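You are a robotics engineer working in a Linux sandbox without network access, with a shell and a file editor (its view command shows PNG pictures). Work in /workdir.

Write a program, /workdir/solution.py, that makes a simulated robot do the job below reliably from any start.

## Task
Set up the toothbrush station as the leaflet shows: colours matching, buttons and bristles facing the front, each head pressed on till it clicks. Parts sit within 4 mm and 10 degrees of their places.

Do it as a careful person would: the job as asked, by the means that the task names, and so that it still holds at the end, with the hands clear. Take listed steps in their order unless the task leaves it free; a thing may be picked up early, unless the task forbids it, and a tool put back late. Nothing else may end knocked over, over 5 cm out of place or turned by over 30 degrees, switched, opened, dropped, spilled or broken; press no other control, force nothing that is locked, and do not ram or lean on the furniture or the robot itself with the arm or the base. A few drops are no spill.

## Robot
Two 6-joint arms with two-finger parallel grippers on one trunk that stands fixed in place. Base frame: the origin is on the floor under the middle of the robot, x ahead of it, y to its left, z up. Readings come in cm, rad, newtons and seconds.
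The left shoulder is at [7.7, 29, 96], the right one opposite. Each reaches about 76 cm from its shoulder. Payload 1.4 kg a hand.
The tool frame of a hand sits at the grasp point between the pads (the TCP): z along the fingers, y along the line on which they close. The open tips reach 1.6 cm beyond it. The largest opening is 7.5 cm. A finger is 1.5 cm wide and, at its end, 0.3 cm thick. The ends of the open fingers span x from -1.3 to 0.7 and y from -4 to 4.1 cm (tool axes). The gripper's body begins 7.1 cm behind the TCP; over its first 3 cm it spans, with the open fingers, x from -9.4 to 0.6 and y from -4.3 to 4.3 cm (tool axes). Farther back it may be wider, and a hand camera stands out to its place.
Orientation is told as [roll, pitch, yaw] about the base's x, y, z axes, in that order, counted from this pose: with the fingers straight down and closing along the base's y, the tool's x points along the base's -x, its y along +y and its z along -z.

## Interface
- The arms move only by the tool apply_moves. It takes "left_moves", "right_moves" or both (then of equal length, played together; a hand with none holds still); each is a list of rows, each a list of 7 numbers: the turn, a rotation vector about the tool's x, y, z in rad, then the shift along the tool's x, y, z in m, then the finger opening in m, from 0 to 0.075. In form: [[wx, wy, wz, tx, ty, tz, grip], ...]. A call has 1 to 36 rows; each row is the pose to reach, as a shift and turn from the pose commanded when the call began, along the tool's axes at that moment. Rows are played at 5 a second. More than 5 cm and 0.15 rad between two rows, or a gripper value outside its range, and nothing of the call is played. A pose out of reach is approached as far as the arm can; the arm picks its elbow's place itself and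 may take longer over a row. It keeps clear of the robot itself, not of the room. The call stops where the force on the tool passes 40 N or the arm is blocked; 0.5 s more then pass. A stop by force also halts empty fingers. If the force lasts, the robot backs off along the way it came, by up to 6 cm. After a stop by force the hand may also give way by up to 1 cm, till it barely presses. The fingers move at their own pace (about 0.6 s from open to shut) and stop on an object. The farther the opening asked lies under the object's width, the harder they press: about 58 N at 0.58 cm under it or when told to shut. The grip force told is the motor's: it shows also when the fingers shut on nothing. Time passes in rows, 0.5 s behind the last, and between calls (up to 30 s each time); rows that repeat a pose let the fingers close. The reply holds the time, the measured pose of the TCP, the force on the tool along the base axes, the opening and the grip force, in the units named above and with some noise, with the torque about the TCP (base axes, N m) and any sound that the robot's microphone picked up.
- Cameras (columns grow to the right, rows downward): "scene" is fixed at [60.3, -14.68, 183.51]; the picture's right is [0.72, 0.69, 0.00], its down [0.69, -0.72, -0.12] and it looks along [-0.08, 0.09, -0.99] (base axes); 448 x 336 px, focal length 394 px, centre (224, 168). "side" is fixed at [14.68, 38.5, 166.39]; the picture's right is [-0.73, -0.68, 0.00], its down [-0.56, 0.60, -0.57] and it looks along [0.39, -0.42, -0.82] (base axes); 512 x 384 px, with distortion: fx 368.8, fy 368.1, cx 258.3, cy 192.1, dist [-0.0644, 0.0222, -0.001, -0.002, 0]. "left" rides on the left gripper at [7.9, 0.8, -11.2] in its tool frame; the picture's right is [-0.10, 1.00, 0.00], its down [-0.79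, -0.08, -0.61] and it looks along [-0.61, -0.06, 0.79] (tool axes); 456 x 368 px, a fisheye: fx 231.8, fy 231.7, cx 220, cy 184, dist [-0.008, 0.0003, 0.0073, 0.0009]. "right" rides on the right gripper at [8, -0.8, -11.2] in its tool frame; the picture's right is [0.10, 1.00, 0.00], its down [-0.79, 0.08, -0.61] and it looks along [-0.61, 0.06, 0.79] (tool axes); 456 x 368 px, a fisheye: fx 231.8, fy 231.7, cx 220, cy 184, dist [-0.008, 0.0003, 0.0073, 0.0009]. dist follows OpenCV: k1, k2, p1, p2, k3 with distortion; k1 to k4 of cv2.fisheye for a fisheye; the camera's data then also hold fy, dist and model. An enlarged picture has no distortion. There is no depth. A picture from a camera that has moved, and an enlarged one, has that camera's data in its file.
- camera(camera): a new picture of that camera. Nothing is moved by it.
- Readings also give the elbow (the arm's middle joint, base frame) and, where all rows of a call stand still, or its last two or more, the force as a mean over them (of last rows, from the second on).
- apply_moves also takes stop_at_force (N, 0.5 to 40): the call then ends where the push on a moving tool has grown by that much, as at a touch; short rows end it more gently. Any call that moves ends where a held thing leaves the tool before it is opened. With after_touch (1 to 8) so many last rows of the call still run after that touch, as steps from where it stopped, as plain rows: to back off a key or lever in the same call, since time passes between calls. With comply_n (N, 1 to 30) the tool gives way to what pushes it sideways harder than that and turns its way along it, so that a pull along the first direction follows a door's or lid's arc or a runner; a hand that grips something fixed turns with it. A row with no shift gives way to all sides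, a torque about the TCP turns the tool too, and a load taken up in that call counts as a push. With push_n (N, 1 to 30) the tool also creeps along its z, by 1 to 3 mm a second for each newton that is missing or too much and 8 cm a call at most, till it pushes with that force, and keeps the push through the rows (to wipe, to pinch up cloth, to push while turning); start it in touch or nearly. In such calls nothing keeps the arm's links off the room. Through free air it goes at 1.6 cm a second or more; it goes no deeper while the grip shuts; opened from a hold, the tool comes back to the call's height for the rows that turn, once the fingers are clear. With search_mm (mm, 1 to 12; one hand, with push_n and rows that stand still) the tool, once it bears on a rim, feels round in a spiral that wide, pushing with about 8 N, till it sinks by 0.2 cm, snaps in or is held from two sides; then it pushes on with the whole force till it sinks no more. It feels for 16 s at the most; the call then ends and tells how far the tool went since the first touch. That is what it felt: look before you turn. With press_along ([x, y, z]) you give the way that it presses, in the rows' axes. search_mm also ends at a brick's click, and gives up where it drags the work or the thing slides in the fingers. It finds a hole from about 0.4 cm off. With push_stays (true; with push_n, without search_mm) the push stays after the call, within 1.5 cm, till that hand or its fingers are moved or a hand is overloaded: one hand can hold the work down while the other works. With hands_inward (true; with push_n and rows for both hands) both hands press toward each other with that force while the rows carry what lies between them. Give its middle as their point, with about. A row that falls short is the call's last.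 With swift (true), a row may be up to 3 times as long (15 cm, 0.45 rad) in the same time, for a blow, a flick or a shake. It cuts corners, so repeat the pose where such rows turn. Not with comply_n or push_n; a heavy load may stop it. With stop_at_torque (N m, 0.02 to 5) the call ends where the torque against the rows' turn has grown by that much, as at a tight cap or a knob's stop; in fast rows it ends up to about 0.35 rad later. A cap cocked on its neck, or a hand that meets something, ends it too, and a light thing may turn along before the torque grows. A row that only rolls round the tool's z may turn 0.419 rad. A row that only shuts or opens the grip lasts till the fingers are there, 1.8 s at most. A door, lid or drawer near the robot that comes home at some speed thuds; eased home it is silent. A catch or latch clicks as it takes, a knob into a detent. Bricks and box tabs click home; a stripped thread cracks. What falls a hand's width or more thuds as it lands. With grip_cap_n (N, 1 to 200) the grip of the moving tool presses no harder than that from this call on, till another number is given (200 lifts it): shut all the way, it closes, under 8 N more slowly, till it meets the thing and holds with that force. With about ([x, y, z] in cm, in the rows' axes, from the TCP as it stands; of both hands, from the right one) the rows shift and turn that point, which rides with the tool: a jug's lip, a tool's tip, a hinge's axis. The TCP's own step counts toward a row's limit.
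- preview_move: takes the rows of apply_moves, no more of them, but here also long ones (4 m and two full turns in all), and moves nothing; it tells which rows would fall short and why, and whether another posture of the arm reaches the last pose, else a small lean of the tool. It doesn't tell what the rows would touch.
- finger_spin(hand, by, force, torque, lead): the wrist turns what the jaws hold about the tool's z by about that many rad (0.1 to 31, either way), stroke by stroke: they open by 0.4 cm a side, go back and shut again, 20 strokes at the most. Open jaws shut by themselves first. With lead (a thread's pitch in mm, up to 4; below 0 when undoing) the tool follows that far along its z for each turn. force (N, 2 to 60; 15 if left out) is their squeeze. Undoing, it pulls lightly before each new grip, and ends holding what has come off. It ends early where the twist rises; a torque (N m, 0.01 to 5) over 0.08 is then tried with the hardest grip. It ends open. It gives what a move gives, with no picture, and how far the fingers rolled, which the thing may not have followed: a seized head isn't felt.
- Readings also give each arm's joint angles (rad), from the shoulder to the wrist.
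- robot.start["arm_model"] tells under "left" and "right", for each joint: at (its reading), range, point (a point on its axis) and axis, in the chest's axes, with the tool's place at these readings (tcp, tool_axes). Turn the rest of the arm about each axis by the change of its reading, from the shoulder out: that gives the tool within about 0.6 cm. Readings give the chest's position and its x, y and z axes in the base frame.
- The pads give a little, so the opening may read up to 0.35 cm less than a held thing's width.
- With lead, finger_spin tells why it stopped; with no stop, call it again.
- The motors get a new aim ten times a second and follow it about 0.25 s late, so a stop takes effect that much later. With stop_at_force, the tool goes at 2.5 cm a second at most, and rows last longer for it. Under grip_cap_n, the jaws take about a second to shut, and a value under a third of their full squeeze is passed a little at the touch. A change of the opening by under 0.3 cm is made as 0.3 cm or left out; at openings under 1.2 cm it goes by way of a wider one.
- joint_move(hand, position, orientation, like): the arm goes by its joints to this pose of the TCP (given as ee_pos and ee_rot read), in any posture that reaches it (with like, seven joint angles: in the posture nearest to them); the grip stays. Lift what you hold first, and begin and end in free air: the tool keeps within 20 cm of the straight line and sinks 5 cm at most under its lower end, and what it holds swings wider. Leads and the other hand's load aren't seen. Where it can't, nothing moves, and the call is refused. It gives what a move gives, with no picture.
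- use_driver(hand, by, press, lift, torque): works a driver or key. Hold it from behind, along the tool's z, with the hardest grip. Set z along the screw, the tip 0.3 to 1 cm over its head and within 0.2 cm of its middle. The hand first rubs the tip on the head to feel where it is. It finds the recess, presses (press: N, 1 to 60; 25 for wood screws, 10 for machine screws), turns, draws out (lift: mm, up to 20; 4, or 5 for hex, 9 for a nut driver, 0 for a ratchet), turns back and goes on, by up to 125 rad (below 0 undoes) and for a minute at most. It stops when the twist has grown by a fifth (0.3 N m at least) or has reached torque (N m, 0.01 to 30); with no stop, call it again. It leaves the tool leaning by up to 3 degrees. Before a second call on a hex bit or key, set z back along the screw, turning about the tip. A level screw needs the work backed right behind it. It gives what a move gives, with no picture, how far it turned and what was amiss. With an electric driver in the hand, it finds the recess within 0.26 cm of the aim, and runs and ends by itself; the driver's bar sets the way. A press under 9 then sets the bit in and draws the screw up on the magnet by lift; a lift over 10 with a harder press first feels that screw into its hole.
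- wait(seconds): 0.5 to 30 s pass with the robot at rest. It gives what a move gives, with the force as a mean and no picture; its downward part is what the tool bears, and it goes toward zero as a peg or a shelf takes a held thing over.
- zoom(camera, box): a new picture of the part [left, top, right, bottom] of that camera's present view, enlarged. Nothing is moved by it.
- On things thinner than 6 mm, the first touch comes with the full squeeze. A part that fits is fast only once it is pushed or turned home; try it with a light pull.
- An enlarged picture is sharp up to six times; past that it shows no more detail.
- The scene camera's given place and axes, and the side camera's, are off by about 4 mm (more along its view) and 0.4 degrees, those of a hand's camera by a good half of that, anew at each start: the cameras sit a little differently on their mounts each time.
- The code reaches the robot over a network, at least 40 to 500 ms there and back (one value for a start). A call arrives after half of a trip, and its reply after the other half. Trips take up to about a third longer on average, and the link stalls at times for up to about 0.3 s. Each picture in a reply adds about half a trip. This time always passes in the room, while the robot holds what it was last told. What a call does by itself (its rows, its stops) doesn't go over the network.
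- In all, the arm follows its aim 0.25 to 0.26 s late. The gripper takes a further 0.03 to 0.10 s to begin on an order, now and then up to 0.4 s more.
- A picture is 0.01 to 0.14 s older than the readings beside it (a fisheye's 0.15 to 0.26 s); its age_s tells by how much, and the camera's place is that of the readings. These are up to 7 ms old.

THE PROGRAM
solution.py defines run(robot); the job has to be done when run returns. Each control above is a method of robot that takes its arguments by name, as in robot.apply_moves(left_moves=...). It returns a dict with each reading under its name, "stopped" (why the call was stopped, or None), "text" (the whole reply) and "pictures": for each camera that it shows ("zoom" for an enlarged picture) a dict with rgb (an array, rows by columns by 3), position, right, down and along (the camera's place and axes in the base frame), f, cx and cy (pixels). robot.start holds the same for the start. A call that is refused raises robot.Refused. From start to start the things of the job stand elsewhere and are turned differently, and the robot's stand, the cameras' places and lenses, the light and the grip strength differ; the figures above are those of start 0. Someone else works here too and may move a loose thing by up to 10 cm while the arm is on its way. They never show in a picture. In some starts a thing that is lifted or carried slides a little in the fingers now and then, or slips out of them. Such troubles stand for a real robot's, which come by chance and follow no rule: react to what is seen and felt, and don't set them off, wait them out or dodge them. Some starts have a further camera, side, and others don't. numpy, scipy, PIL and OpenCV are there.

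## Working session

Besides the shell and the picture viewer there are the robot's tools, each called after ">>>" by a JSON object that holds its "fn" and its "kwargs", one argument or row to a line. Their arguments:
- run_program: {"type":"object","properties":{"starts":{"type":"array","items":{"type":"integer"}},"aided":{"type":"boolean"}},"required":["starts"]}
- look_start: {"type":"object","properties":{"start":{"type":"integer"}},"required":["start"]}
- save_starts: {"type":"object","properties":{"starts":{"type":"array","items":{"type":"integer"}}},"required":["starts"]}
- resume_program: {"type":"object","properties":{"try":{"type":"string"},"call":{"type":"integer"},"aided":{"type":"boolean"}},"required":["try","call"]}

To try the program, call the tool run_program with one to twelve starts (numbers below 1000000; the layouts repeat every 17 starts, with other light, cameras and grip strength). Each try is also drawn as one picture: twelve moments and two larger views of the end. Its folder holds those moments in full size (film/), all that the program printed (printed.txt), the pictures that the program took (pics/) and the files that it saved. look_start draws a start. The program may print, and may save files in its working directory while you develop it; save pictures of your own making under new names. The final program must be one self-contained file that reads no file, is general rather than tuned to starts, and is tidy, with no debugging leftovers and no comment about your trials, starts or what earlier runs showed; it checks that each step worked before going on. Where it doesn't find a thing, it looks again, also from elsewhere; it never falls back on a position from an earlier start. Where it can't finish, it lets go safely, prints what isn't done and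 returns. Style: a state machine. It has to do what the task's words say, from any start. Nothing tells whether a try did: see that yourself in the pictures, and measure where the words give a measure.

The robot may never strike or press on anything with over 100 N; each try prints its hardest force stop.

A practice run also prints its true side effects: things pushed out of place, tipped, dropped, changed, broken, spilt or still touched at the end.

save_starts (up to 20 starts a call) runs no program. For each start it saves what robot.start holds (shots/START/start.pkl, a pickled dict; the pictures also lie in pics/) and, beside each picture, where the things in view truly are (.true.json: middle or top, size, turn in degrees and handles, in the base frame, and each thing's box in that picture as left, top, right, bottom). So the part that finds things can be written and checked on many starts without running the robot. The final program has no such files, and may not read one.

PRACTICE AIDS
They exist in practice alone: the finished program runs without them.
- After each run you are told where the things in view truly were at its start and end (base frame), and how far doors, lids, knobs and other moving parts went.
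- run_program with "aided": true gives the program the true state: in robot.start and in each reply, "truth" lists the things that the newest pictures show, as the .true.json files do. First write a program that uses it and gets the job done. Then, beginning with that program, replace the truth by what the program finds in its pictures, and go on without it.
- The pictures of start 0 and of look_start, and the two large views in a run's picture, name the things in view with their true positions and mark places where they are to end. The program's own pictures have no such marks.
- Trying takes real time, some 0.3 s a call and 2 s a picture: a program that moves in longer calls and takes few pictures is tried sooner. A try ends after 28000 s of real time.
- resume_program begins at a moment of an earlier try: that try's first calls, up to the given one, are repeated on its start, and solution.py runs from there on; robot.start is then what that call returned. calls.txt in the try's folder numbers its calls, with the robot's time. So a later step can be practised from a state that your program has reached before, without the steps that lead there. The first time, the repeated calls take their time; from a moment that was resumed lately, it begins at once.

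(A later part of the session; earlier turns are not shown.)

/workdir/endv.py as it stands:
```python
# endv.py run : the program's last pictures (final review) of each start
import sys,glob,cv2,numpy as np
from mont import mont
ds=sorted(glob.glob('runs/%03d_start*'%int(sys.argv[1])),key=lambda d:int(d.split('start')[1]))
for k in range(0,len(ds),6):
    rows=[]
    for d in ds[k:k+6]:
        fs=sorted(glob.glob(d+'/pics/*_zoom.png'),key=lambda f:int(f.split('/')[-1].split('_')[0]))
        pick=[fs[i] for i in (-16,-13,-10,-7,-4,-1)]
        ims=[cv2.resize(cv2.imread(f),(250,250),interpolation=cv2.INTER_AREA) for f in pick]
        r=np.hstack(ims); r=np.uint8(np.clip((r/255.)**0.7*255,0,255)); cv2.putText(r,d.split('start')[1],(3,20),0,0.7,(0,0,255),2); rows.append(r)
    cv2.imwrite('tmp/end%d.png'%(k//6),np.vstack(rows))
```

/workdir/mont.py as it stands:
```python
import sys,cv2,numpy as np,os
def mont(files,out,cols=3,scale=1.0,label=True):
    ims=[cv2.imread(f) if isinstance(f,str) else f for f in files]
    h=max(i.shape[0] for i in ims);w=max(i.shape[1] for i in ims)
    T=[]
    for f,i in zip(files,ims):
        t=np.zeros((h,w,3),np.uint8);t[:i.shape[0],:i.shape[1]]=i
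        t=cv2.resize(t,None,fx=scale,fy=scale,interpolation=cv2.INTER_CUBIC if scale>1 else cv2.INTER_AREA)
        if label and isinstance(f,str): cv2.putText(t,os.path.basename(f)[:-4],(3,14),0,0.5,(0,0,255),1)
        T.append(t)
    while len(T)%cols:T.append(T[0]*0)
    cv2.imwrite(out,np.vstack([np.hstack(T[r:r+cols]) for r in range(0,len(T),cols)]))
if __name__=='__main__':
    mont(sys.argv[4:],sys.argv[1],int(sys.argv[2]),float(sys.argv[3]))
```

```bash
cd /workdir; cat src/p6_plan.py; cat ev.py; cat ol0.py; cat raw.py
```

```text
# ------------------------------------------------------------------ planning

ROBOT_BODY = (Block([-60, -50, 0], [17, 50, 93]), Block([-60, -10, 0], [7, 10, 200]))
FAR = 3.0
RIM = 5.5  # how far the table goes on beyond the sides that the arms keep within

# For each kind of part: the heights on its axis where it may be held, the best of them, and how
# far beyond the TCP its axis then lies.
HOLDS = {"handle": ((1.3, 2.8, 4.3, 5.4, 6.5, 7.5, 8.7, 9.9, 11.3), 7.0, 0.3),
         "ring": ((0.5,), 0.5, 1.0),
         "head": ((0.8, 1.5, 2.0, 2.4, 3.1, 3.8), 2.2, 0.6),
         "timer": ((1.0, 2.5, 4.3, 6.0, 7.4), 6.5, 0.2),
         "beaker": ((1.6, 3.0, 4.4, 5.8, 7.0), 5.8, 0.0)}
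PITCHES = np.arange(-150, 151, 5)
YAWS = np.arange(-180, 180, 10)
BACK_OFF = 4.5
SPARE = 1.2
LIFT = 3.2
DEAD_END = 20.0


def shape_distance(body, points):
    return np.min([part.distance(points) for part in body.solids], 0)


class Grasps:
    """The ways to hold a part: poses of the hand in the part's axes, by hold and by yaw."""

    def __init__(self, body, arm):
        (heights, best, depth), width = HOLDS[body.kind], WIDTH[body.kind]
        style, height, pitch, yaw = combinations(range(3), heights, PITCHES, YAWS)
        R, cos, sin = aim(pitch, yaw), np.cos(np.radians(pitch)), np.sin(np.radians(pitch))
        # Style 0 holds it deep in the pads. The others use the very tips, which then stay clear
        # of what it rests on: 1 if it lies, 2 if it is a ring that stands.
        overlap = width / 2 - 0.32
        depth = np.choose(style, [depth, 1.6 + (np.maximum(0.9 * cos, -0.7 * cos) - overlap)
                                  / np.maximum(abs(sin), 0.1), 1.25])
        if body.kind == "ring":
            height = np.where(style == 2, 0.18, -0.1) + (1.6 - depth) * abs(cos) + np.maximum(0.7 * sin, -0.9 * sin)
            height = np.where(style == 1, best, height)
        self.hands = Pose(along(height, EZ) - along(depth, R[..., 2]), R)
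        fits = np.choose(style, [True, (abs(sin) > 0.7) & (width < 3), (cos > 0.4) & (body.kind == "ring")])
        cost = (0.15 * (height - best)) ** 2 + 0.1 * (pitch < 0) + 0.4 * (style > 0)
        if body.kind == "head":
            cost += ramp(abs(pitch), 15, 70) + 1.5 * (abs(height - 2) > 1) + 0.8 * ramp(abs(yaw), 15, 75)
        else:
            cost += ramp(abs(pitch), 55, 150) + 2.0 * (body.kind == "handle") * (abs(height - best) > 3.5)
        self.cost = np.where(fits, cost, np.inf)
        shut, wide = arm.gripper_balls(width), arm.gripper_balls(width + SPARE)
        shut[FINGERS.stop:, 3] += 0.6
        for balls, back in ((shut, 0), (wide, 1), (wide, 2)):
            for live in batches(np.flatnonzero(np.isfinite(self.cost)), 1000):
                points = self.hands[live].out(balls[:, :3] - back * EZ)
                self.cost[live[(shape_distance(body, points) - balls[:, 3]).min(1) < -0.03]] = np.inf


class Planner:
    """Finds postures and paths that keep the arms clear of everything known."""

    def __init__(self, world):
        self.world, self.grasps = world, {}
        self.rng = np.random.default_rng(0)
        self.sides = [arm.points[0, 1] + 9 * arm.sign for arm in (world.arms["right"], world.arms["left"])]
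        self.obstructed = {side: [] for side in world.arms}

    def widen(self, points):
        """Notes that there is no wall as far to the sides as these points."""
        self.sides = [min(self.sides[0], points[:, 1].min()), max(self.sides[1], points[:, 1].max())]

    def other(self, arm):
        return self.world.arms["right" if arm.side == "left" else "left"]

    def load(self, arm):
        return next((b for b in self.world.bodies.values() if b.parent == arm.side), None)

    def room_gaps(self, centres, radii, skip=(), beyond=RIM):
        """How far each ball is from the table, the things on it and walls this far beyond the sides, up to FAR."""
        world = self.world
        gaps = np.minimum(centres[..., 1] - self.sides[0], self.sides[1] - centres[..., 1]) + beyond
        gaps = np.minimum(gaps, centres[..., 2] - world.pose("table").p[2])
        gaps, radii = np.minimum(gaps - radii, FAR), np.broadcast_to(radii, gaps.shape)
        for body in world.bodies.values():
            if body.name in skip or world.carried(body.name) or not body.solids:
                continue
            pose = world.pose(body.name)
            low, high = (corner + FAR * k for corner, k in zip(body.bounds(pose), (-1, 1)))
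            close = np.nonzero((centres[..., 2] - radii < high[2]) & (centres[..., 1] - radii < high[1])
                               & (centres[..., 1] + radii > low[1]) & (centres[..., 0] + radii > low[0]))
            points, sizes, found = pose.into(centres[close]), radii[close], gaps[close]
            for part in body.solids if len(points) else ():
                near = np.flatnonzero(norm(points - part.centre) < part.size + sizes + found)
                found[near] = np.minimum(found[near], part.distance(points[near]) - sizes[near])
            gaps[close] = found
        return gaps

    def room(self, arm, q, opening, skip=(), passing=False):
        """For each posture: the room that the arm has, as a share of what it should have.
        On the way it should have more, and its load and the other arm count as well."""
        hands, joints = arm.frames(q)
        balls, (links, link_radii) = arm.gripper_balls(opening), arm.link_balls(joints)
        if passing and self.load(arm):
            skin = self.load(arm).local.out(self.load(arm).skin)
            balls = np.vstack([np.c_[skin, np.zeros(len(skin))], balls])
        centres = np.concatenate([links[:, 7:], hands.out(balls[:, :3])], 1)
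        radii = np.r_[link_radii[7:], balls[:, 3]]
        wish = np.interp(radii, (0.15, 1.0, 4.0), (1.5, 1.8, 2.8) if passing else (0.5, 1.2, 2.5))
        gaps = self.room_gaps(centres, radii, skip, arm.venture)
        for block in ROBOT_BODY:
            gaps = np.minimum(gaps, block.distance(centres) - radii)
        ends = np.stack([centres[:, -1], hands.p], 1)
        room = np.minimum((gaps / wish).min(1), norm(ends[:, :, None] - links[:, None, :13]).min((1, 2)) - 7)
        if passing:
            theirs, their_radii = self.other(arm).balls()
            mine, bulky = (radii > 1.3) | (radii < 0.2), (their_radii > 1.3) | (their_radii < 0.2)
            apart = norm(centres[:, mine, None] - theirs[bulky]) - radii[mine, None] - their_radii[bulky]
            room = np.minimum(room, apart.min((1, 2)) / 4 - 0.25)
        for posture in self.obstructed[arm.side]:
            room = np.minimum(room, norm((q - posture) * (10, 10, 10, 4, 2, 2)))
        return room

    def parking(self, arm):
        """A high posture that leaves the middle free: as far to the arm's side as there is room."""
        postures = np.tile(arm.solve(Pose([32, arm.points[0, 1], 105], aim(20))), (7, 1))
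        postures[:, 0] += arm.sign * arm.axes[0, 2] * np.radians(np.linspace(30, 0, 7))
        return postures[np.argmax(np.minimum(self.room(arm, postures, OPEN), 1.05))]

    # ---- paths

    def route(self, arm, goal, opening):
        """The corners of a clear path in joint space from where the arm is to a posture: the
        first with room to spare, else the roomiest. None if there is none."""
        ends = np.array([arm.q, goal])
        first, last = self.room(arm, ends, opening, passing=True)
        best, best_room = None, min(first, last, 0.55) - 0.08
        for corners in self.detours(arm, ends) if last >= 0 else ():
            path = between(corners, 0.03)
            tools = arm.chain(path)[0]
            way = np.r_[0, np.cumsum(norm(np.diff(tools.p, axis=0)))]
            least = np.minimum(first + 0.06 * way, last + 0.06 * (way[-1] - way)) - 0.08
            room = self.room(arm, path, opening, passing=True)
            if (room > np.minimum(least, 0.9)).all():
                return corners[1:]
            if room.min() > best_room and (room > np.minimum(least, 0.5)).all():
                best, best_room = corners[1:], room.min()
        return best

    def detours(self, arm, ends):
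        """Paths between two postures: the straight one, then ones by ever wider ways round."""
        yield ends
        hands = arm.frames(ends)[0]
        for size in (3, 5, 8, 12, 18, 25):
            rises = [size * EZ, size * (EZ - 0.6 * EX), size * (0.7 * EZ - 0.7 * hands.axis)]
            rises += list(size * (0.6 * EZ + 0.6 * self.rng.normal(size=(8, 2, 3))))
            for rise in rises:
                up, down = hands.shifted(rise)
                straight = Pose.join([line(hands[0], up, 5), line(up, down, 9), line(down, hands[1], 5)])[:-1]
                for vias in map(arm.joints_for, (up, down, hands.shifted(rise), straight)):
                    if np.any(arm.leeway(vias) > 0):
                        yield np.vstack([ends[0], vias[arm.leeway(vias) > 0], ends[1]])
        for _ in range(60):
            vias = ends + self.rng.normal(size=(2, 6)) * 0.25 - (0, 0.35, 0, 0, 0, 0)
            if arm.leeway(vias).min() > 0:
                yield np.vstack([ends[0], vias, ends[1]])

    # ---- views

    def vantages(self, arm, points, distance, cost_of_way, but, lowest):
        """Postures from which the arm's camera sees these points, the best first, with the hand
        and its camera above the height lowest. cost_of_way judges the way the camera looks."""
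        target = points.mean(0)
        pitch, yaw, aside, scale = combinations(np.arange(-10, 101, 11), np.arange(-96, 97, 12),
                                                (-0.45, 0, 0.45), (0.8, 1, 1.3, 1.7))
        R = aim(pitch, yaw)
        way = turned(R, unit(np.c_[0 * aside - 0.25, aside, 0 * aside + 0.97]))
        eyes = target - along(distance * scale, way)
        hands = Pose(eyes - R @ arm.mount.p, R)
        q = arm.joints_for(hands)
        allowed = (arm.leeway(q) > 0.08) & (np.minimum(eyes[:, 2], hands.p[:, 2]) > lowest)
        cost = np.where(allowed, cost_of_way(way) + abs(np.log(scale)) + 0.4 * abs(aside)
                        + 0.08 * norm(q - arm.q), np.inf)
        order = np.argsort(cost)[:np.isfinite(cost).sum()]
        for batch in batches(order, 60):
            for i in batch[self.room(arm, q[batch], arm.grip, passing=True) > 1]:
                if self.world.hidden(points, eyes[i], but, [self.other(arm)]).mean() < 0.25:
                    yield q[i]

    # ---- grasps

    def stance_cost(self, arm, body, hands, lift=LIFT):
        """What it costs to take or leave a part with the hand at each of these poses: to go between there
        and above it with the part, to go between there and behind it without, and to shut there."""
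        stations = [(0, 0, SPARE), (lift, 0, 0), (0, BACK_OFF, SPARE), (0, BACK_OFF / 3, SPARE), (lift / 2, 0, 0)]
        cost = 3 * hands.R[:, 2, 1] ** 2 + np.where(hands.axis[:, 2] > 0.2, np.inf, 0)
        cost[(arm.leeway(arm.solve(hands)) < -0.1) | (abs(hands.R[:, 2, 1]) > 0.6)] = np.inf
        postures = np.zeros((len(stations), len(cost), 6))
        for k, (rise, back, _) in enumerate(stations):
            live = np.flatnonzero(np.isfinite(cost))
            postures[k, live] = arm.joints_for(hands[live].shifted(rise * EZ - back * hands.axis[live]))
            leeway = arm.leeway(postures[k, live])
            cost[live] += np.where(leeway > 0.04, 0.3 * ramp(leeway, 0.5, 0) ** 2, np.inf)
            cost[live] += ramp(postures[k, live, ELBOW], 0.75, STRETCHED) ** 2
        for k, (_, _, spare) in enumerate(stations):
            for live in batches(np.flatnonzero(np.isfinite(cost)), 1000):
                room = self.room(arm, postures[k, live], WIDTH[body.kind] + spare, [body.name])
                cost[live] += np.where(room > 0.25, ramp(room, 1.1, 0) ** 2, np.inf)
        for live in batches(np.flatnonzero(np.isfinite(cost)), 1000):
            cost[live[self.room(arm, postures[0, live], WIDTH[body.kind], [body.name]) < -0.15]] = np.inf
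        for posture in self.obstructed[arm.side]:
            cost += ramp(norm(postures - posture).min(0), 0.7, 0.1)
        return cost

    def opening(self, arm, body, hand):
        """How far to open the fingers to take a part: generously, if there is room."""
        postures = arm.joints_for(hand.shifted(along([0, -1.5, -3], hand.axis)))
        openings = np.minimum(WIDTH[body.kind] + SPARE + np.array([1.0, 0.5, 0]), OPEN)
        return max(openings, key=lambda opening: min(self.room(arm, postures, opening, [body.name]).min(), 0.5))

    def ways_to_hold(self, body, arm):
        if (body.kind, arm.side) not in self.grasps:
            self.grasps[body.kind, arm.side] = Grasps(body, arm)
        return self.grasps[body.kind, arm.side]

    def grasp_costs(self, arm, body, pose, lift=LIFT):
        """The cost of each way to hold a part at this pose, by hold and by yaw."""
        grasps = self.ways_to_hold(body, arm)
        cost, live = grasps.cost / 2, np.flatnonzero(np.isfinite(grasps.cost))
        cost[live] += self.stance_cost(arm, body, pose @ grasps.hands[live], lift)
        return cost.reshape(-1, len(YAWS))

    def goal_costs(self, body, goal, turn_cost, lift):
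        """For each arm: the cost of each way to hold a part that is to be left at a goal.
        turn_cost says what it costs, by YAWS, to leave it turned there."""
        straight = [self.grasp_costs(arm, body, goal, lift) for arm in self.world.arms.values()]
        return [np.min([np.roll(costs, -yaw // 10, 1) + extra for yaw, extra in zip(YAWS, turn_cost)], 0)
                for costs in straight]

    def staging_costs(self, arm, body, stages, costs):
        """For each of some poses of a part: the cheapest way to hold it there, with its cost."""
        grasps, costs = self.ways_to_hold(body, arm), costs.flatten()
        live, balls = np.flatnonzero(np.isfinite(costs)), arm.gripper_balls(WIDTH[body.kind] + SPARE)
        hands = stages[0] @ grasps.hands[live]
        lowest = (hands.out(balls[:, :3])[..., 2] - balls[:, 3]).min(1) - stages[0].out(body.skin)[:, 2].min()
        costs[live] += np.where((hands.axis[:, 2] < -0.3) & (lowest > 0.15), 6 * hands.R[:, 2, 1] ** 2, np.inf)
        jumbled = costs + self.rng.uniform(0, 0.7, len(costs))
        best = np.argsort(jumbled)[:min(14, np.isfinite(costs).sum())]
        found = np.full((len(stages.p), len(best) + 1), np.inf)
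        if len(best):
            stage, way = combinations(range(len(stages.p)), best)
            found[:, :-1] = (costs[way] + self.stance_cost(arm, body, stages[stage] @ grasps.hands[way])).reshape(
                len(found), -1)
        return found.min(1), np.r_[best, 0][found.argmin(1)]

    @staticmethod
    def attitudes(body, grasp):
        """The ways a part may be put down from a grasp: standing, and lying under the hand."""
        side = unit(cross(EZ, grasp.R[:, 1]))
        up = -side * np.sign(side @ grasp.axis + 1e-6)
        return ([np.eye(3)] * (body.kind != "handle")
                + [np.array([EZ, cross(up, EZ), up])] * (body.kind != "ring"))

    def detour(self, body, points):
        return norm(points - self.world.middle(body.name)) + norm(points - self.world.pose("board").p)

    def flat_poses(self, body, attitude, spots, count):
        """Poses of a part in this attitude on some of these spots: on the table, or well on the board."""
        board, chance = self.world.pose("board"), np.exp(-self.detour(body, spots) / 14)
        places = self.rng.choice(spots, count, p=chance / chance.sum())
        yaws = self.rng.uniform(0, 360, count)
        if body.kind == "handle":
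            yaws[::4] = heading(board.R[:, 0])
        poses = Pose(places + self.rng.uniform(-0.7, 0.7, (count, 3)) * (1, 1, 0), yawed(yaws) @ attitude)
        poses = poses.shifted(-square_to(poses.R @ body.middle, EZ) - (body.skin @ attitude[2]).min() * EZ)
        footing = board.into(poses.out(body.skin[::5]))[..., :2]
        return poses[(abs(footing) < np.array(BOARD_HALF) - 0.6).all((1, 2)) | (places[:, 2] < board.p[2] - 0.5)]

    def leaning_poses(self, attitude, count):
        """Poses of a handle that lies with its foot on the table and its neck on the board's front edge."""
        neck, y = self.rng.uniform((8.6, 3 - BOARD_HALF[1]), (10.2, BOARD_HALF[1] - 3), (count, 2)).T
        R = turn(along(-np.arcsin(BOARD_HEIGHT / neck), EY)) @ attitude
        over_edge = along(y, EY) + (-BOARD_HALF[0], 0, WIDTH["handle"] / 2)
        return self.world.pose("board") @ Pose(over_edge - along(neck, R[..., 2]), R)

    def stages(self, body, attitude, spots):
        """Free poses for a part in this attitude, and their costs. A good one is near, and one
        from which the part cannot roll toward the table's edge."""
        poses, firm = self.flat_poses(body, attitude, spots, 9000), KDTree(spots[:, :2])
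        if body.kind == "handle":
            poses = Pose.join([poses, self.leaning_poses(attitude, 1500)])
        middles, roll = poses.out(body.middle), cross(poses.axis, EZ)
        astray = firm.query((middles + 8 * np.array([roll, -roll]))[..., :2])[0].max(0)
        costs = (0.015 * self.detour(body, middles) + 0.15 * np.maximum(astray - 1, 0)
                 + (3.0 if body.kind == "handle" else 0.5) * abs(roll @ self.world.pose("board").R[:, 0]))
        fits = firm.query(poses.p[:, :2])[0] < 6.5
        for live in batches(np.flatnonzero(fits), 1000):
            fits[live] = self.room_gaps(poses[live].out(body.skin) + EZ, 0, [body.name]).min(1) > 0.97
        best = np.flatnonzero(fits)[np.argsort((costs - 0.8 * self.rng.gumbel(size=len(costs)))[fits])[:300]]
        return poses[best], costs[best]

    def best_stage(self, body, stages, costs, leave):
        """The cost and the index of the stage that is best, given the move from there to the goal.
        Where no stage has such a move, chance has a say, so that the next try begins differently."""
        live = np.flatnonzero(np.isfinite(costs))
        if not len(live):
            return np.inf, 0
        onward = [self.staging_costs(arm, body, stages[live], at_goal)[0]
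                  for arm, at_goal in zip(self.world.arms.values(), leave)]
        costs = costs[live] + np.min(onward + [DEAD_END + self.rng.uniform(0, 1.5, len(live))], 0)
        return costs.min(), live[costs.argmin()]

    def transfer(self, body, leave, spots, aside=False):
        """The next move that brings a part toward a goal with the costs leave: an arm, the hand's
        pose in the part's axes, and where to put it down on the way (None: at the goal, unless
        it is to go aside). None if there is no such move."""
        arms = list(self.world.arms.values())
        take = [self.grasp_costs(arm, body, self.world.pose(body.name)) for arm in arms]
        options = [(np.inf if aside else (a + b).min(), arm, (a + b).argmin(), None)
                   for arm, a, b in zip(arms, take, leave)]
        if aside or (min(option[0] for option in options) > 2.5 and np.min(leave) < np.inf):
            for arm, costs in zip(arms, take):
                options += self.staged_options(arm, body, costs, leave, spots) if costs.min() < np.inf else []
        cost, arm, way, stage = min(options, key=lambda option: option[0])
        return (arm, self.ways_to_hold(body, arm).hands[way], stage) if cost < np.inf else None

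    def staged_options(self, arm, body, take, leave, spots):
        """Moves that put a part down, standing or lying, on its way to the goal."""
        least = np.inf
        for attitude in self.attitudes(body, self.ways_to_hold(body, arm).hands[take.argmin()]) * 3:
            stages, costs = self.stages(body, attitude, spots)
            if len(costs) and least > 3.5:
                first, ways = self.staging_costs(arm, body, stages, take)
                cost, best = self.best_stage(body, stages, costs + first, leave)
                least = min(least, cost)
                yield 1.5 + cost, arm, ways[best], stages[best]

    def resting_place(self, arm, body, leave, spots):
        """A free pose in which the arm can put down the part that it holds, or None."""
        grasp, options = body.local.inverse(), [(np.inf, None)]
        for attitude in self.attitudes(body, grasp):
            stages, costs = self.stages(body, attitude, spots)
            costs += np.min([self.stance_cost(arm, body, stages.shifted(gap * EZ) @ grasp) + 2 * DEAD_END * gap
                             for gap in (0, 0.5, 1.0, 2.0, 4.0)], 0)
            if np.isfinite(costs).any():
                cost, best = self.best_stage(body, stages, costs, leave)
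                options.append((cost, stages[best]))
        return min(options, key=lambda option: option[0])[1]
# the recorded drops of xcream runs
from raw import *
import time,os
def events(runs=(43,)):
    out=[]
    for r in runs:
        for d in sorted(glob.glob('runs/%03d_start*'%r)):
            if not os.path.exists(d+'/events.pkl'): continue
            for e in pickle.load(open(d+'/events.pkl','rb')):
                if e.get('sure'):
                    for k,a in enumerate(e['albums']): out.append(dict(e,run='%d:%s'%(r,d.split('start')[1]),pics=a,id='%s/%d%s'%(d.split('start')[1],e['n'],'R'*k)))
    return out
def rebuild(e):
    T=state(e['run'],e['pics'][-1]); T.planner.sides=list(e['sides'])
    for n in e['pics']:
        S,a,p=task_of(e['run'],n); ph=Photo(p,a,S.uncovered(p,S.arms.values(),list(S.world.bodies))); ph.arm=T.arms[a.side]; T.album.append(ph)
        if os.environ.get('KEEP'): ph.picture=p
    job=[j for j in T.jobs if j.name==e['name']][0]; T.world.forget(job.name)
    return T,job,T.world.pose('station')@Pose(e['p'],e['R'])
def error(b,pose,true):
    a=angle_between(pose.axis,true.axis); d=pose.out(b.middle)-true.out(b.middle)
    return norm(square_to(d,true.axis)),abs(d@true.axis),min(a,180-a),a>90
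from ev import *
from multiprocessing import Pool
def one(e):
    T,job,true=rebuild(e); s=''
    for fx in (False,True):
        T.world.forget(job.name); T.spot(job.part,fx)
        s+=' | %.1f %.1f %3.0f %d'%error(job.part,T.world.pose(job.name),true) if job.name in T.world.bodies else ' | none'
    return '%-7s %s t%3d'%(e['id'],e['at'],e['tilt'])+s
with Pool(2) as p:
    for s in p.imap(one,events()): print(s,flush=True)
# offline task from the plain pictures of a run without dev logs
from pl1 import *
import json
def raw_pic(T,d,n,side=None):
    data=json.load(open('%s/pics/%03d_zoom.json'%(d,n))); data['rgb']=cv2.imread('%s/pics/%03d_zoom.png'%(d,n))[:,:,::-1].copy()
    eye=camera_pose(data); c=[]
    for a in T.arms.values():
        q=a.solve(eye@a.mount.inverse()); c.append((abs(q[0])+0.3*abs(q[5])+10*(a.leeway(q)<0),a,q))
    _,arm,q=min(c,key=lambda x:x[0]) if side is None else [x for x in c if x[1].side==side][0]
    T.world.arm_moved(arm,q-arm.q); arm.q=q
    o=T.planner.other(arm); q=T.planner.parking(o); T.world.arm_moved(o,q-o.q); o.q=q
    p=Picture(data,arm.gains); p.eye=T.world.eye(arm); return arm,p
def raw_task(d,start,survey):
    T=Task(Fake(pickle.load(open('shots/%d/start.pkl'%start,'rb')))); W=T.world
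    for n,side in survey:
        arm,p=raw_pic(T,d,n,side); ok=T.sight_station(arm,p)
        if 'station' in W.bodies and n>15: T.album.append(Photo(p,arm,T.uncovered(p,T.arms.values(),list(W.bodies))))
    T.map_table(); T.steps=leaflet_steps(W.bodies['station'].colour); T.jobs=sum(T.steps,[])
    return T
def numbers(d): return sorted(int(f.split('/')[-1].split('_')[0]) for f in glob.glob(d+'/pics/*_zoom.png'))
if __name__=='__main__':
    d='runs/041_start161'; ns=numbers(d); print(ns[:30])
    sv=[(ns[1],'left'),(ns[3],'right')]+[(n,'right') for n in ns[4:14]]+[(n,'left') for n in ns[14:24]]
    T=raw_task(d,161,sv); W=T.world
    for j in sorted(T.jobs,key=lambda j:-WIDTH[j.kind]): T.spot(j.part)
    for j in T.steps[0]+T.steps[1]:
        W.put(j.part,j.base,W.pose(j.base).inverse()@T.goal(j),RATTLE); j.part.sure=True; j.part.lead=30
    for b in W.bodies.values(): print(b.name,W.middle(b.name))
    print(T.planner.sides)
    T.album=[]
    for b in W.bodies.values(): b.sure=True
    W.forget('head for the teal handle') 
    pickle.dump((snapshot:=dict(arms={h:(a.q.copy(),a.errors.copy(),a.opening) for h,a in W.arms.items()},cov=W.cov,slots=dict(W.slots),bodies=[(b.name,b.kind,b.colour,b.parent,b.local.p.copy(),b.local.R.copy(),b.sure) for b in W.bodies.values()])),open('tmp/snap161.pkl','wb'))
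def t161():
    T=Task(Fake(pickle.load(open('shots/161/start.pkl','rb')))); W=T.world; snap=pickle.load(open('tmp/snap161.pkl','rb'))
    for h,(q,e,o) in snap['arms'].items(): T.arms[h].q,T.arms[h].errors,T.arms[h].opening=q,e,2.6
    W.cov=snap['cov']; W.slots=snap['slots']; W.bodies={}
    T.steps=leaflet_steps([b[2] for b in snap['bodies'] if b[0]=='station'][0]); T.jobs=sum(T.steps,[]); parts={j.name:j.part for j in T.jobs}
    for name,kind,colour,parent,p,R,sure in snap['bodies']:
        b=parts.get(name) or Body(name,kind,SHAPES[kind](colour),colour); b.parent,b.local,b.sure,b.lead=parent,Pose(p,R),sure,30; W.bodies[name]=b
    T.planner.sides=[-55.6,52.3]
    return T
```

```bash
cd /workdir; python3 endv.py 41; ls tmp/end*.png; cat pl1.py | head -60; cat xcream.py
```

```text
tmp/end0.png
tmp/end1.png
from seq import *
def state(run,n):
    T,arm,p=task_of(run,n); W=T.world; T.planner.widen(W.pose('station').out([(0,-50,0),(0,50,0)]))
    T.steps=leaflet_steps(W.bodies['station'].colour); T.jobs=sum(T.steps,[])
    for j in T.jobs:
        if j.name in W.bodies: j.part=W.bodies[j.name]
    x,y=np.meshgrid(np.arange(-14.5,15,1.5),np.arange(-49,51,1.5)); on=(abs(x)<10)&(abs(y)<39)
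    T.spots=np.dstack([x,y,np.where(on,0,-1.2)]).reshape(-1,3)
    return T
if __name__=='__main__':
    n=max(int(x) for x in re.findall(r'^v(\d+)',open('runs/022_start2/log.txt').read().split('== PLAN #476')[0],re.M))
    T=state('22:2',n); W=T.world; P=T.planner
    j=T.steps[2][0]; arm,g,st=P.transfer(j.part,T.goal(j),j.turn_cost,T.free_spots(),j.clear+HOVER)
    other=P.other(arm); other.q=P.parking(other)
    q=arm.joints_for(W.pose(j.name)@g@Pose(-BACK_OFF*EZ)); print(arm.side,arm.q,q,P.room(arm,np.array([arm.q,q]),3.6,passing=True),P.room(arm,np.array([arm.q,q]),3.6))
    h,J=arm.frames(q[None]); L,r=arm.link_balls(J); print(L[0,6:10],ROBOT_BODY[1].distance(L[0])-r)
    print(P.route(arm,q,3.6))
    th,tr=other.balls(); b=arm.gripper_balls(3.6); c=np.vstack([L[0],h.out(b[:,:3])[0]]); print((norm(c[:,None]-th)-np.r_[r,b[:,3]][:,None]-tr).min(), other.hand().p)
MOST_SETBACKS=30; MOST_TRIES=30; EVENTS=11
X={'n':0,'rng':None,'log':[]}
_steps=leaflet_steps
_survey0=Task.survey
def _sv(self):
    r=_survey0(self); X['rng']=np.random.default_rng(int(1000*abs(self.robot.start['left_ee_pos'][0])+100*abs(self.robot.start['right_ee_pos'][1])))
    X['sides']=self.planner.sides; say('sides',self.planner.sides)
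    self.jobs=[j for j in self.jobs if j.kind!='ring']; self.steps[1]=[]; return r
Task.survey=_sv
def drop(self):
    job,arm,W,rng=self.job,self.arm,self.world,X['rng']; S=W.pose('station'); b=job.part
    for _ in range(300):
        high=rng.random()<0.12
        at=S.out([rng.uniform(-3.5,3.5),rng.uniform(-13,12 if high or rng.random()<0.5 else -2),0])
        R=aim(rng.uniform(0,70),rng.uniform(-70,70)); P=Pose(R=R)@b.local; low=(P.out(b.skin)[:,2]).min()
        hand=Pose(at-square_to(P.out(b.middle),EZ)+(-low+(rng.uniform(5,18) if high else rng.uniform(1.6,4.5)))*EZ,R)
        q=arm.joints_for(hand)
        if arm.leeway(q)>0.1 and self.planner.room(arm,q[None],3.2,passing=True)[0]>0.7:
            route=self.planner.route(arm,q,arm.opening)
            if route is not None: break
    else: raise Setback('no drop pose')
    self.drive(arm,route); X['n']+=1; say('   INJECTED',short(job.name),'at',S.into(W.middle(job.name)),W.pose(job.name).axis)
    self.lose(job)
    try: self.set_grip(arm,3.2)
    except Setback: pass
    self.stay(arm,4); self.withdraw(arm); job.dropped=True; return State.CHOOSE
_carry0,_stage0,_search0,_plan0=Task.carry,Task.stage,Task.search,Task.plan
Task.carry=lambda self: drop(self) if self.job.kind=='head' else _carry0(self)
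Task.stage=lambda self: drop(self) if self.job.kind=='head' else _stage0(self)
def _pl(self):
    if X.get('last') is not None and X['last'].name in self.world.bodies:
        j=X['last']; m=self.first_move([j]); say('   MOVE',X['n'],short(j.name),bool(m)); X['log'][-1]['move']=bool(m); X['last']=None
        for a in self.arms.values(): a.venture=0
        pickle.dump(X['log'],open('events.pkl','wb'))
    if X['n']>=EVENTS: return State.FINISH
    return _plan0(self)
Task.plan=_pl
def give_up(self,job):
    self.jobs.remove(job); self.steps[2].remove(job); self.world.forget(job.name)
    return State.CHOOSE if self.steps[2] else State.FINISH
def _se(self):
    job,W=self.job,self.world; b=job.part
    if not getattr(job,'dropped',False):
        if job.kind=='head' and job.searches>3: return give_up(self,job)
        return _search0(self)
    job.dropped=False; ev=dict(n=X['n'],name=job.name,sides=X['sides'],albums=[]); X['log'].append(ev)
    for f in [lambda:self.go_about(job.last_seen,0.06)]+[lambda:self.go_round(ROUND+OUTSKIRTS,0.04)]*(X['n']%6==1):
        first=STATE['pic']+1; f(); ev['albums'].append(list(range(first,STATE['pic']+1)))
    self.album=[]
    for a in self.arms.values(): self.park(a)
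    T=self.robot.camera(camera='scene')['truth']; T=T['things'] if isinstance(T,dict) else T; S=W.pose('station')
    for t in T:
        if t['name']=='toothbrush station': STATE['st']=np.array(t['centre'])+(0,0,1.5)
    others=[S.into(W.middle(p.name)) for p in W.parts() if p.kind=='head']
    c=[(np.array(t['centre'])-STATE['st'],t) for t in T if t['name']=='brush head']
    c=[x for x in c if all(norm(x[0]-o)>1.0 for o in others+X.get('gone',[]))]
    if not c or c[0][0][2]<-6: say('   EVENT',X['n'],'gone'); return give_up(self,job)
    at,t=c[0]; ev.update(at=at,tilt=t['tilt'],yaw=t['yaw']); mid=S.out(at)
    arm=self.arms_by(mid)[0]; best=None
    if self.view(arm,star(mid,2),22,lambda way:5*(way[:,2]+0.9)**2,['station','board'],self.level()+HEADROOM):
        p=self.look(arm,star(mid,6.5)); self.measure(arm,p,['station']); mid=W.pose('station').out(at)
        for bearing in range(0,360,15) if 8<t['tilt']<172 else (0,):
            for spin in (0,120,240):
                m=W.match(p,b,Pose(mid,self.attitude(np.array([[bearing,t['tilt'],spin+bearing]]))[0])@Pose(-b.middle),spread(0.25,5))
                if m.ok and (best is None or m.merit>best.merit): best=m
    if best:
        b.sure=False; W.put(b,'table',W.pose('table').inverse()@best.middle@Pose(-b.middle),spread(0.2,3)+spread(0,[0,0,60],best.middle.R)); ok=self.examine(job.name)
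        P=W.pose('station').inverse()@W.pose(job.name); ev.update(p=P.p,R=P.R,sure=ok,plausible=self.plausible(b))
    say('   EVENT',X['n'],short(job.name),at,'tilt',t['tilt'],best and ('sure',ok,'err',P.out(b.middle)-at,'axis',P.axis))
    pickle.dump(X['log'],open('events.pkl','wb'))
    if not best or not ok: X['gone']=X.get('gone',[])+[at]; return give_up(self,job)
    X['last']=job; return State.CHOOSE
Task.search=_se
```

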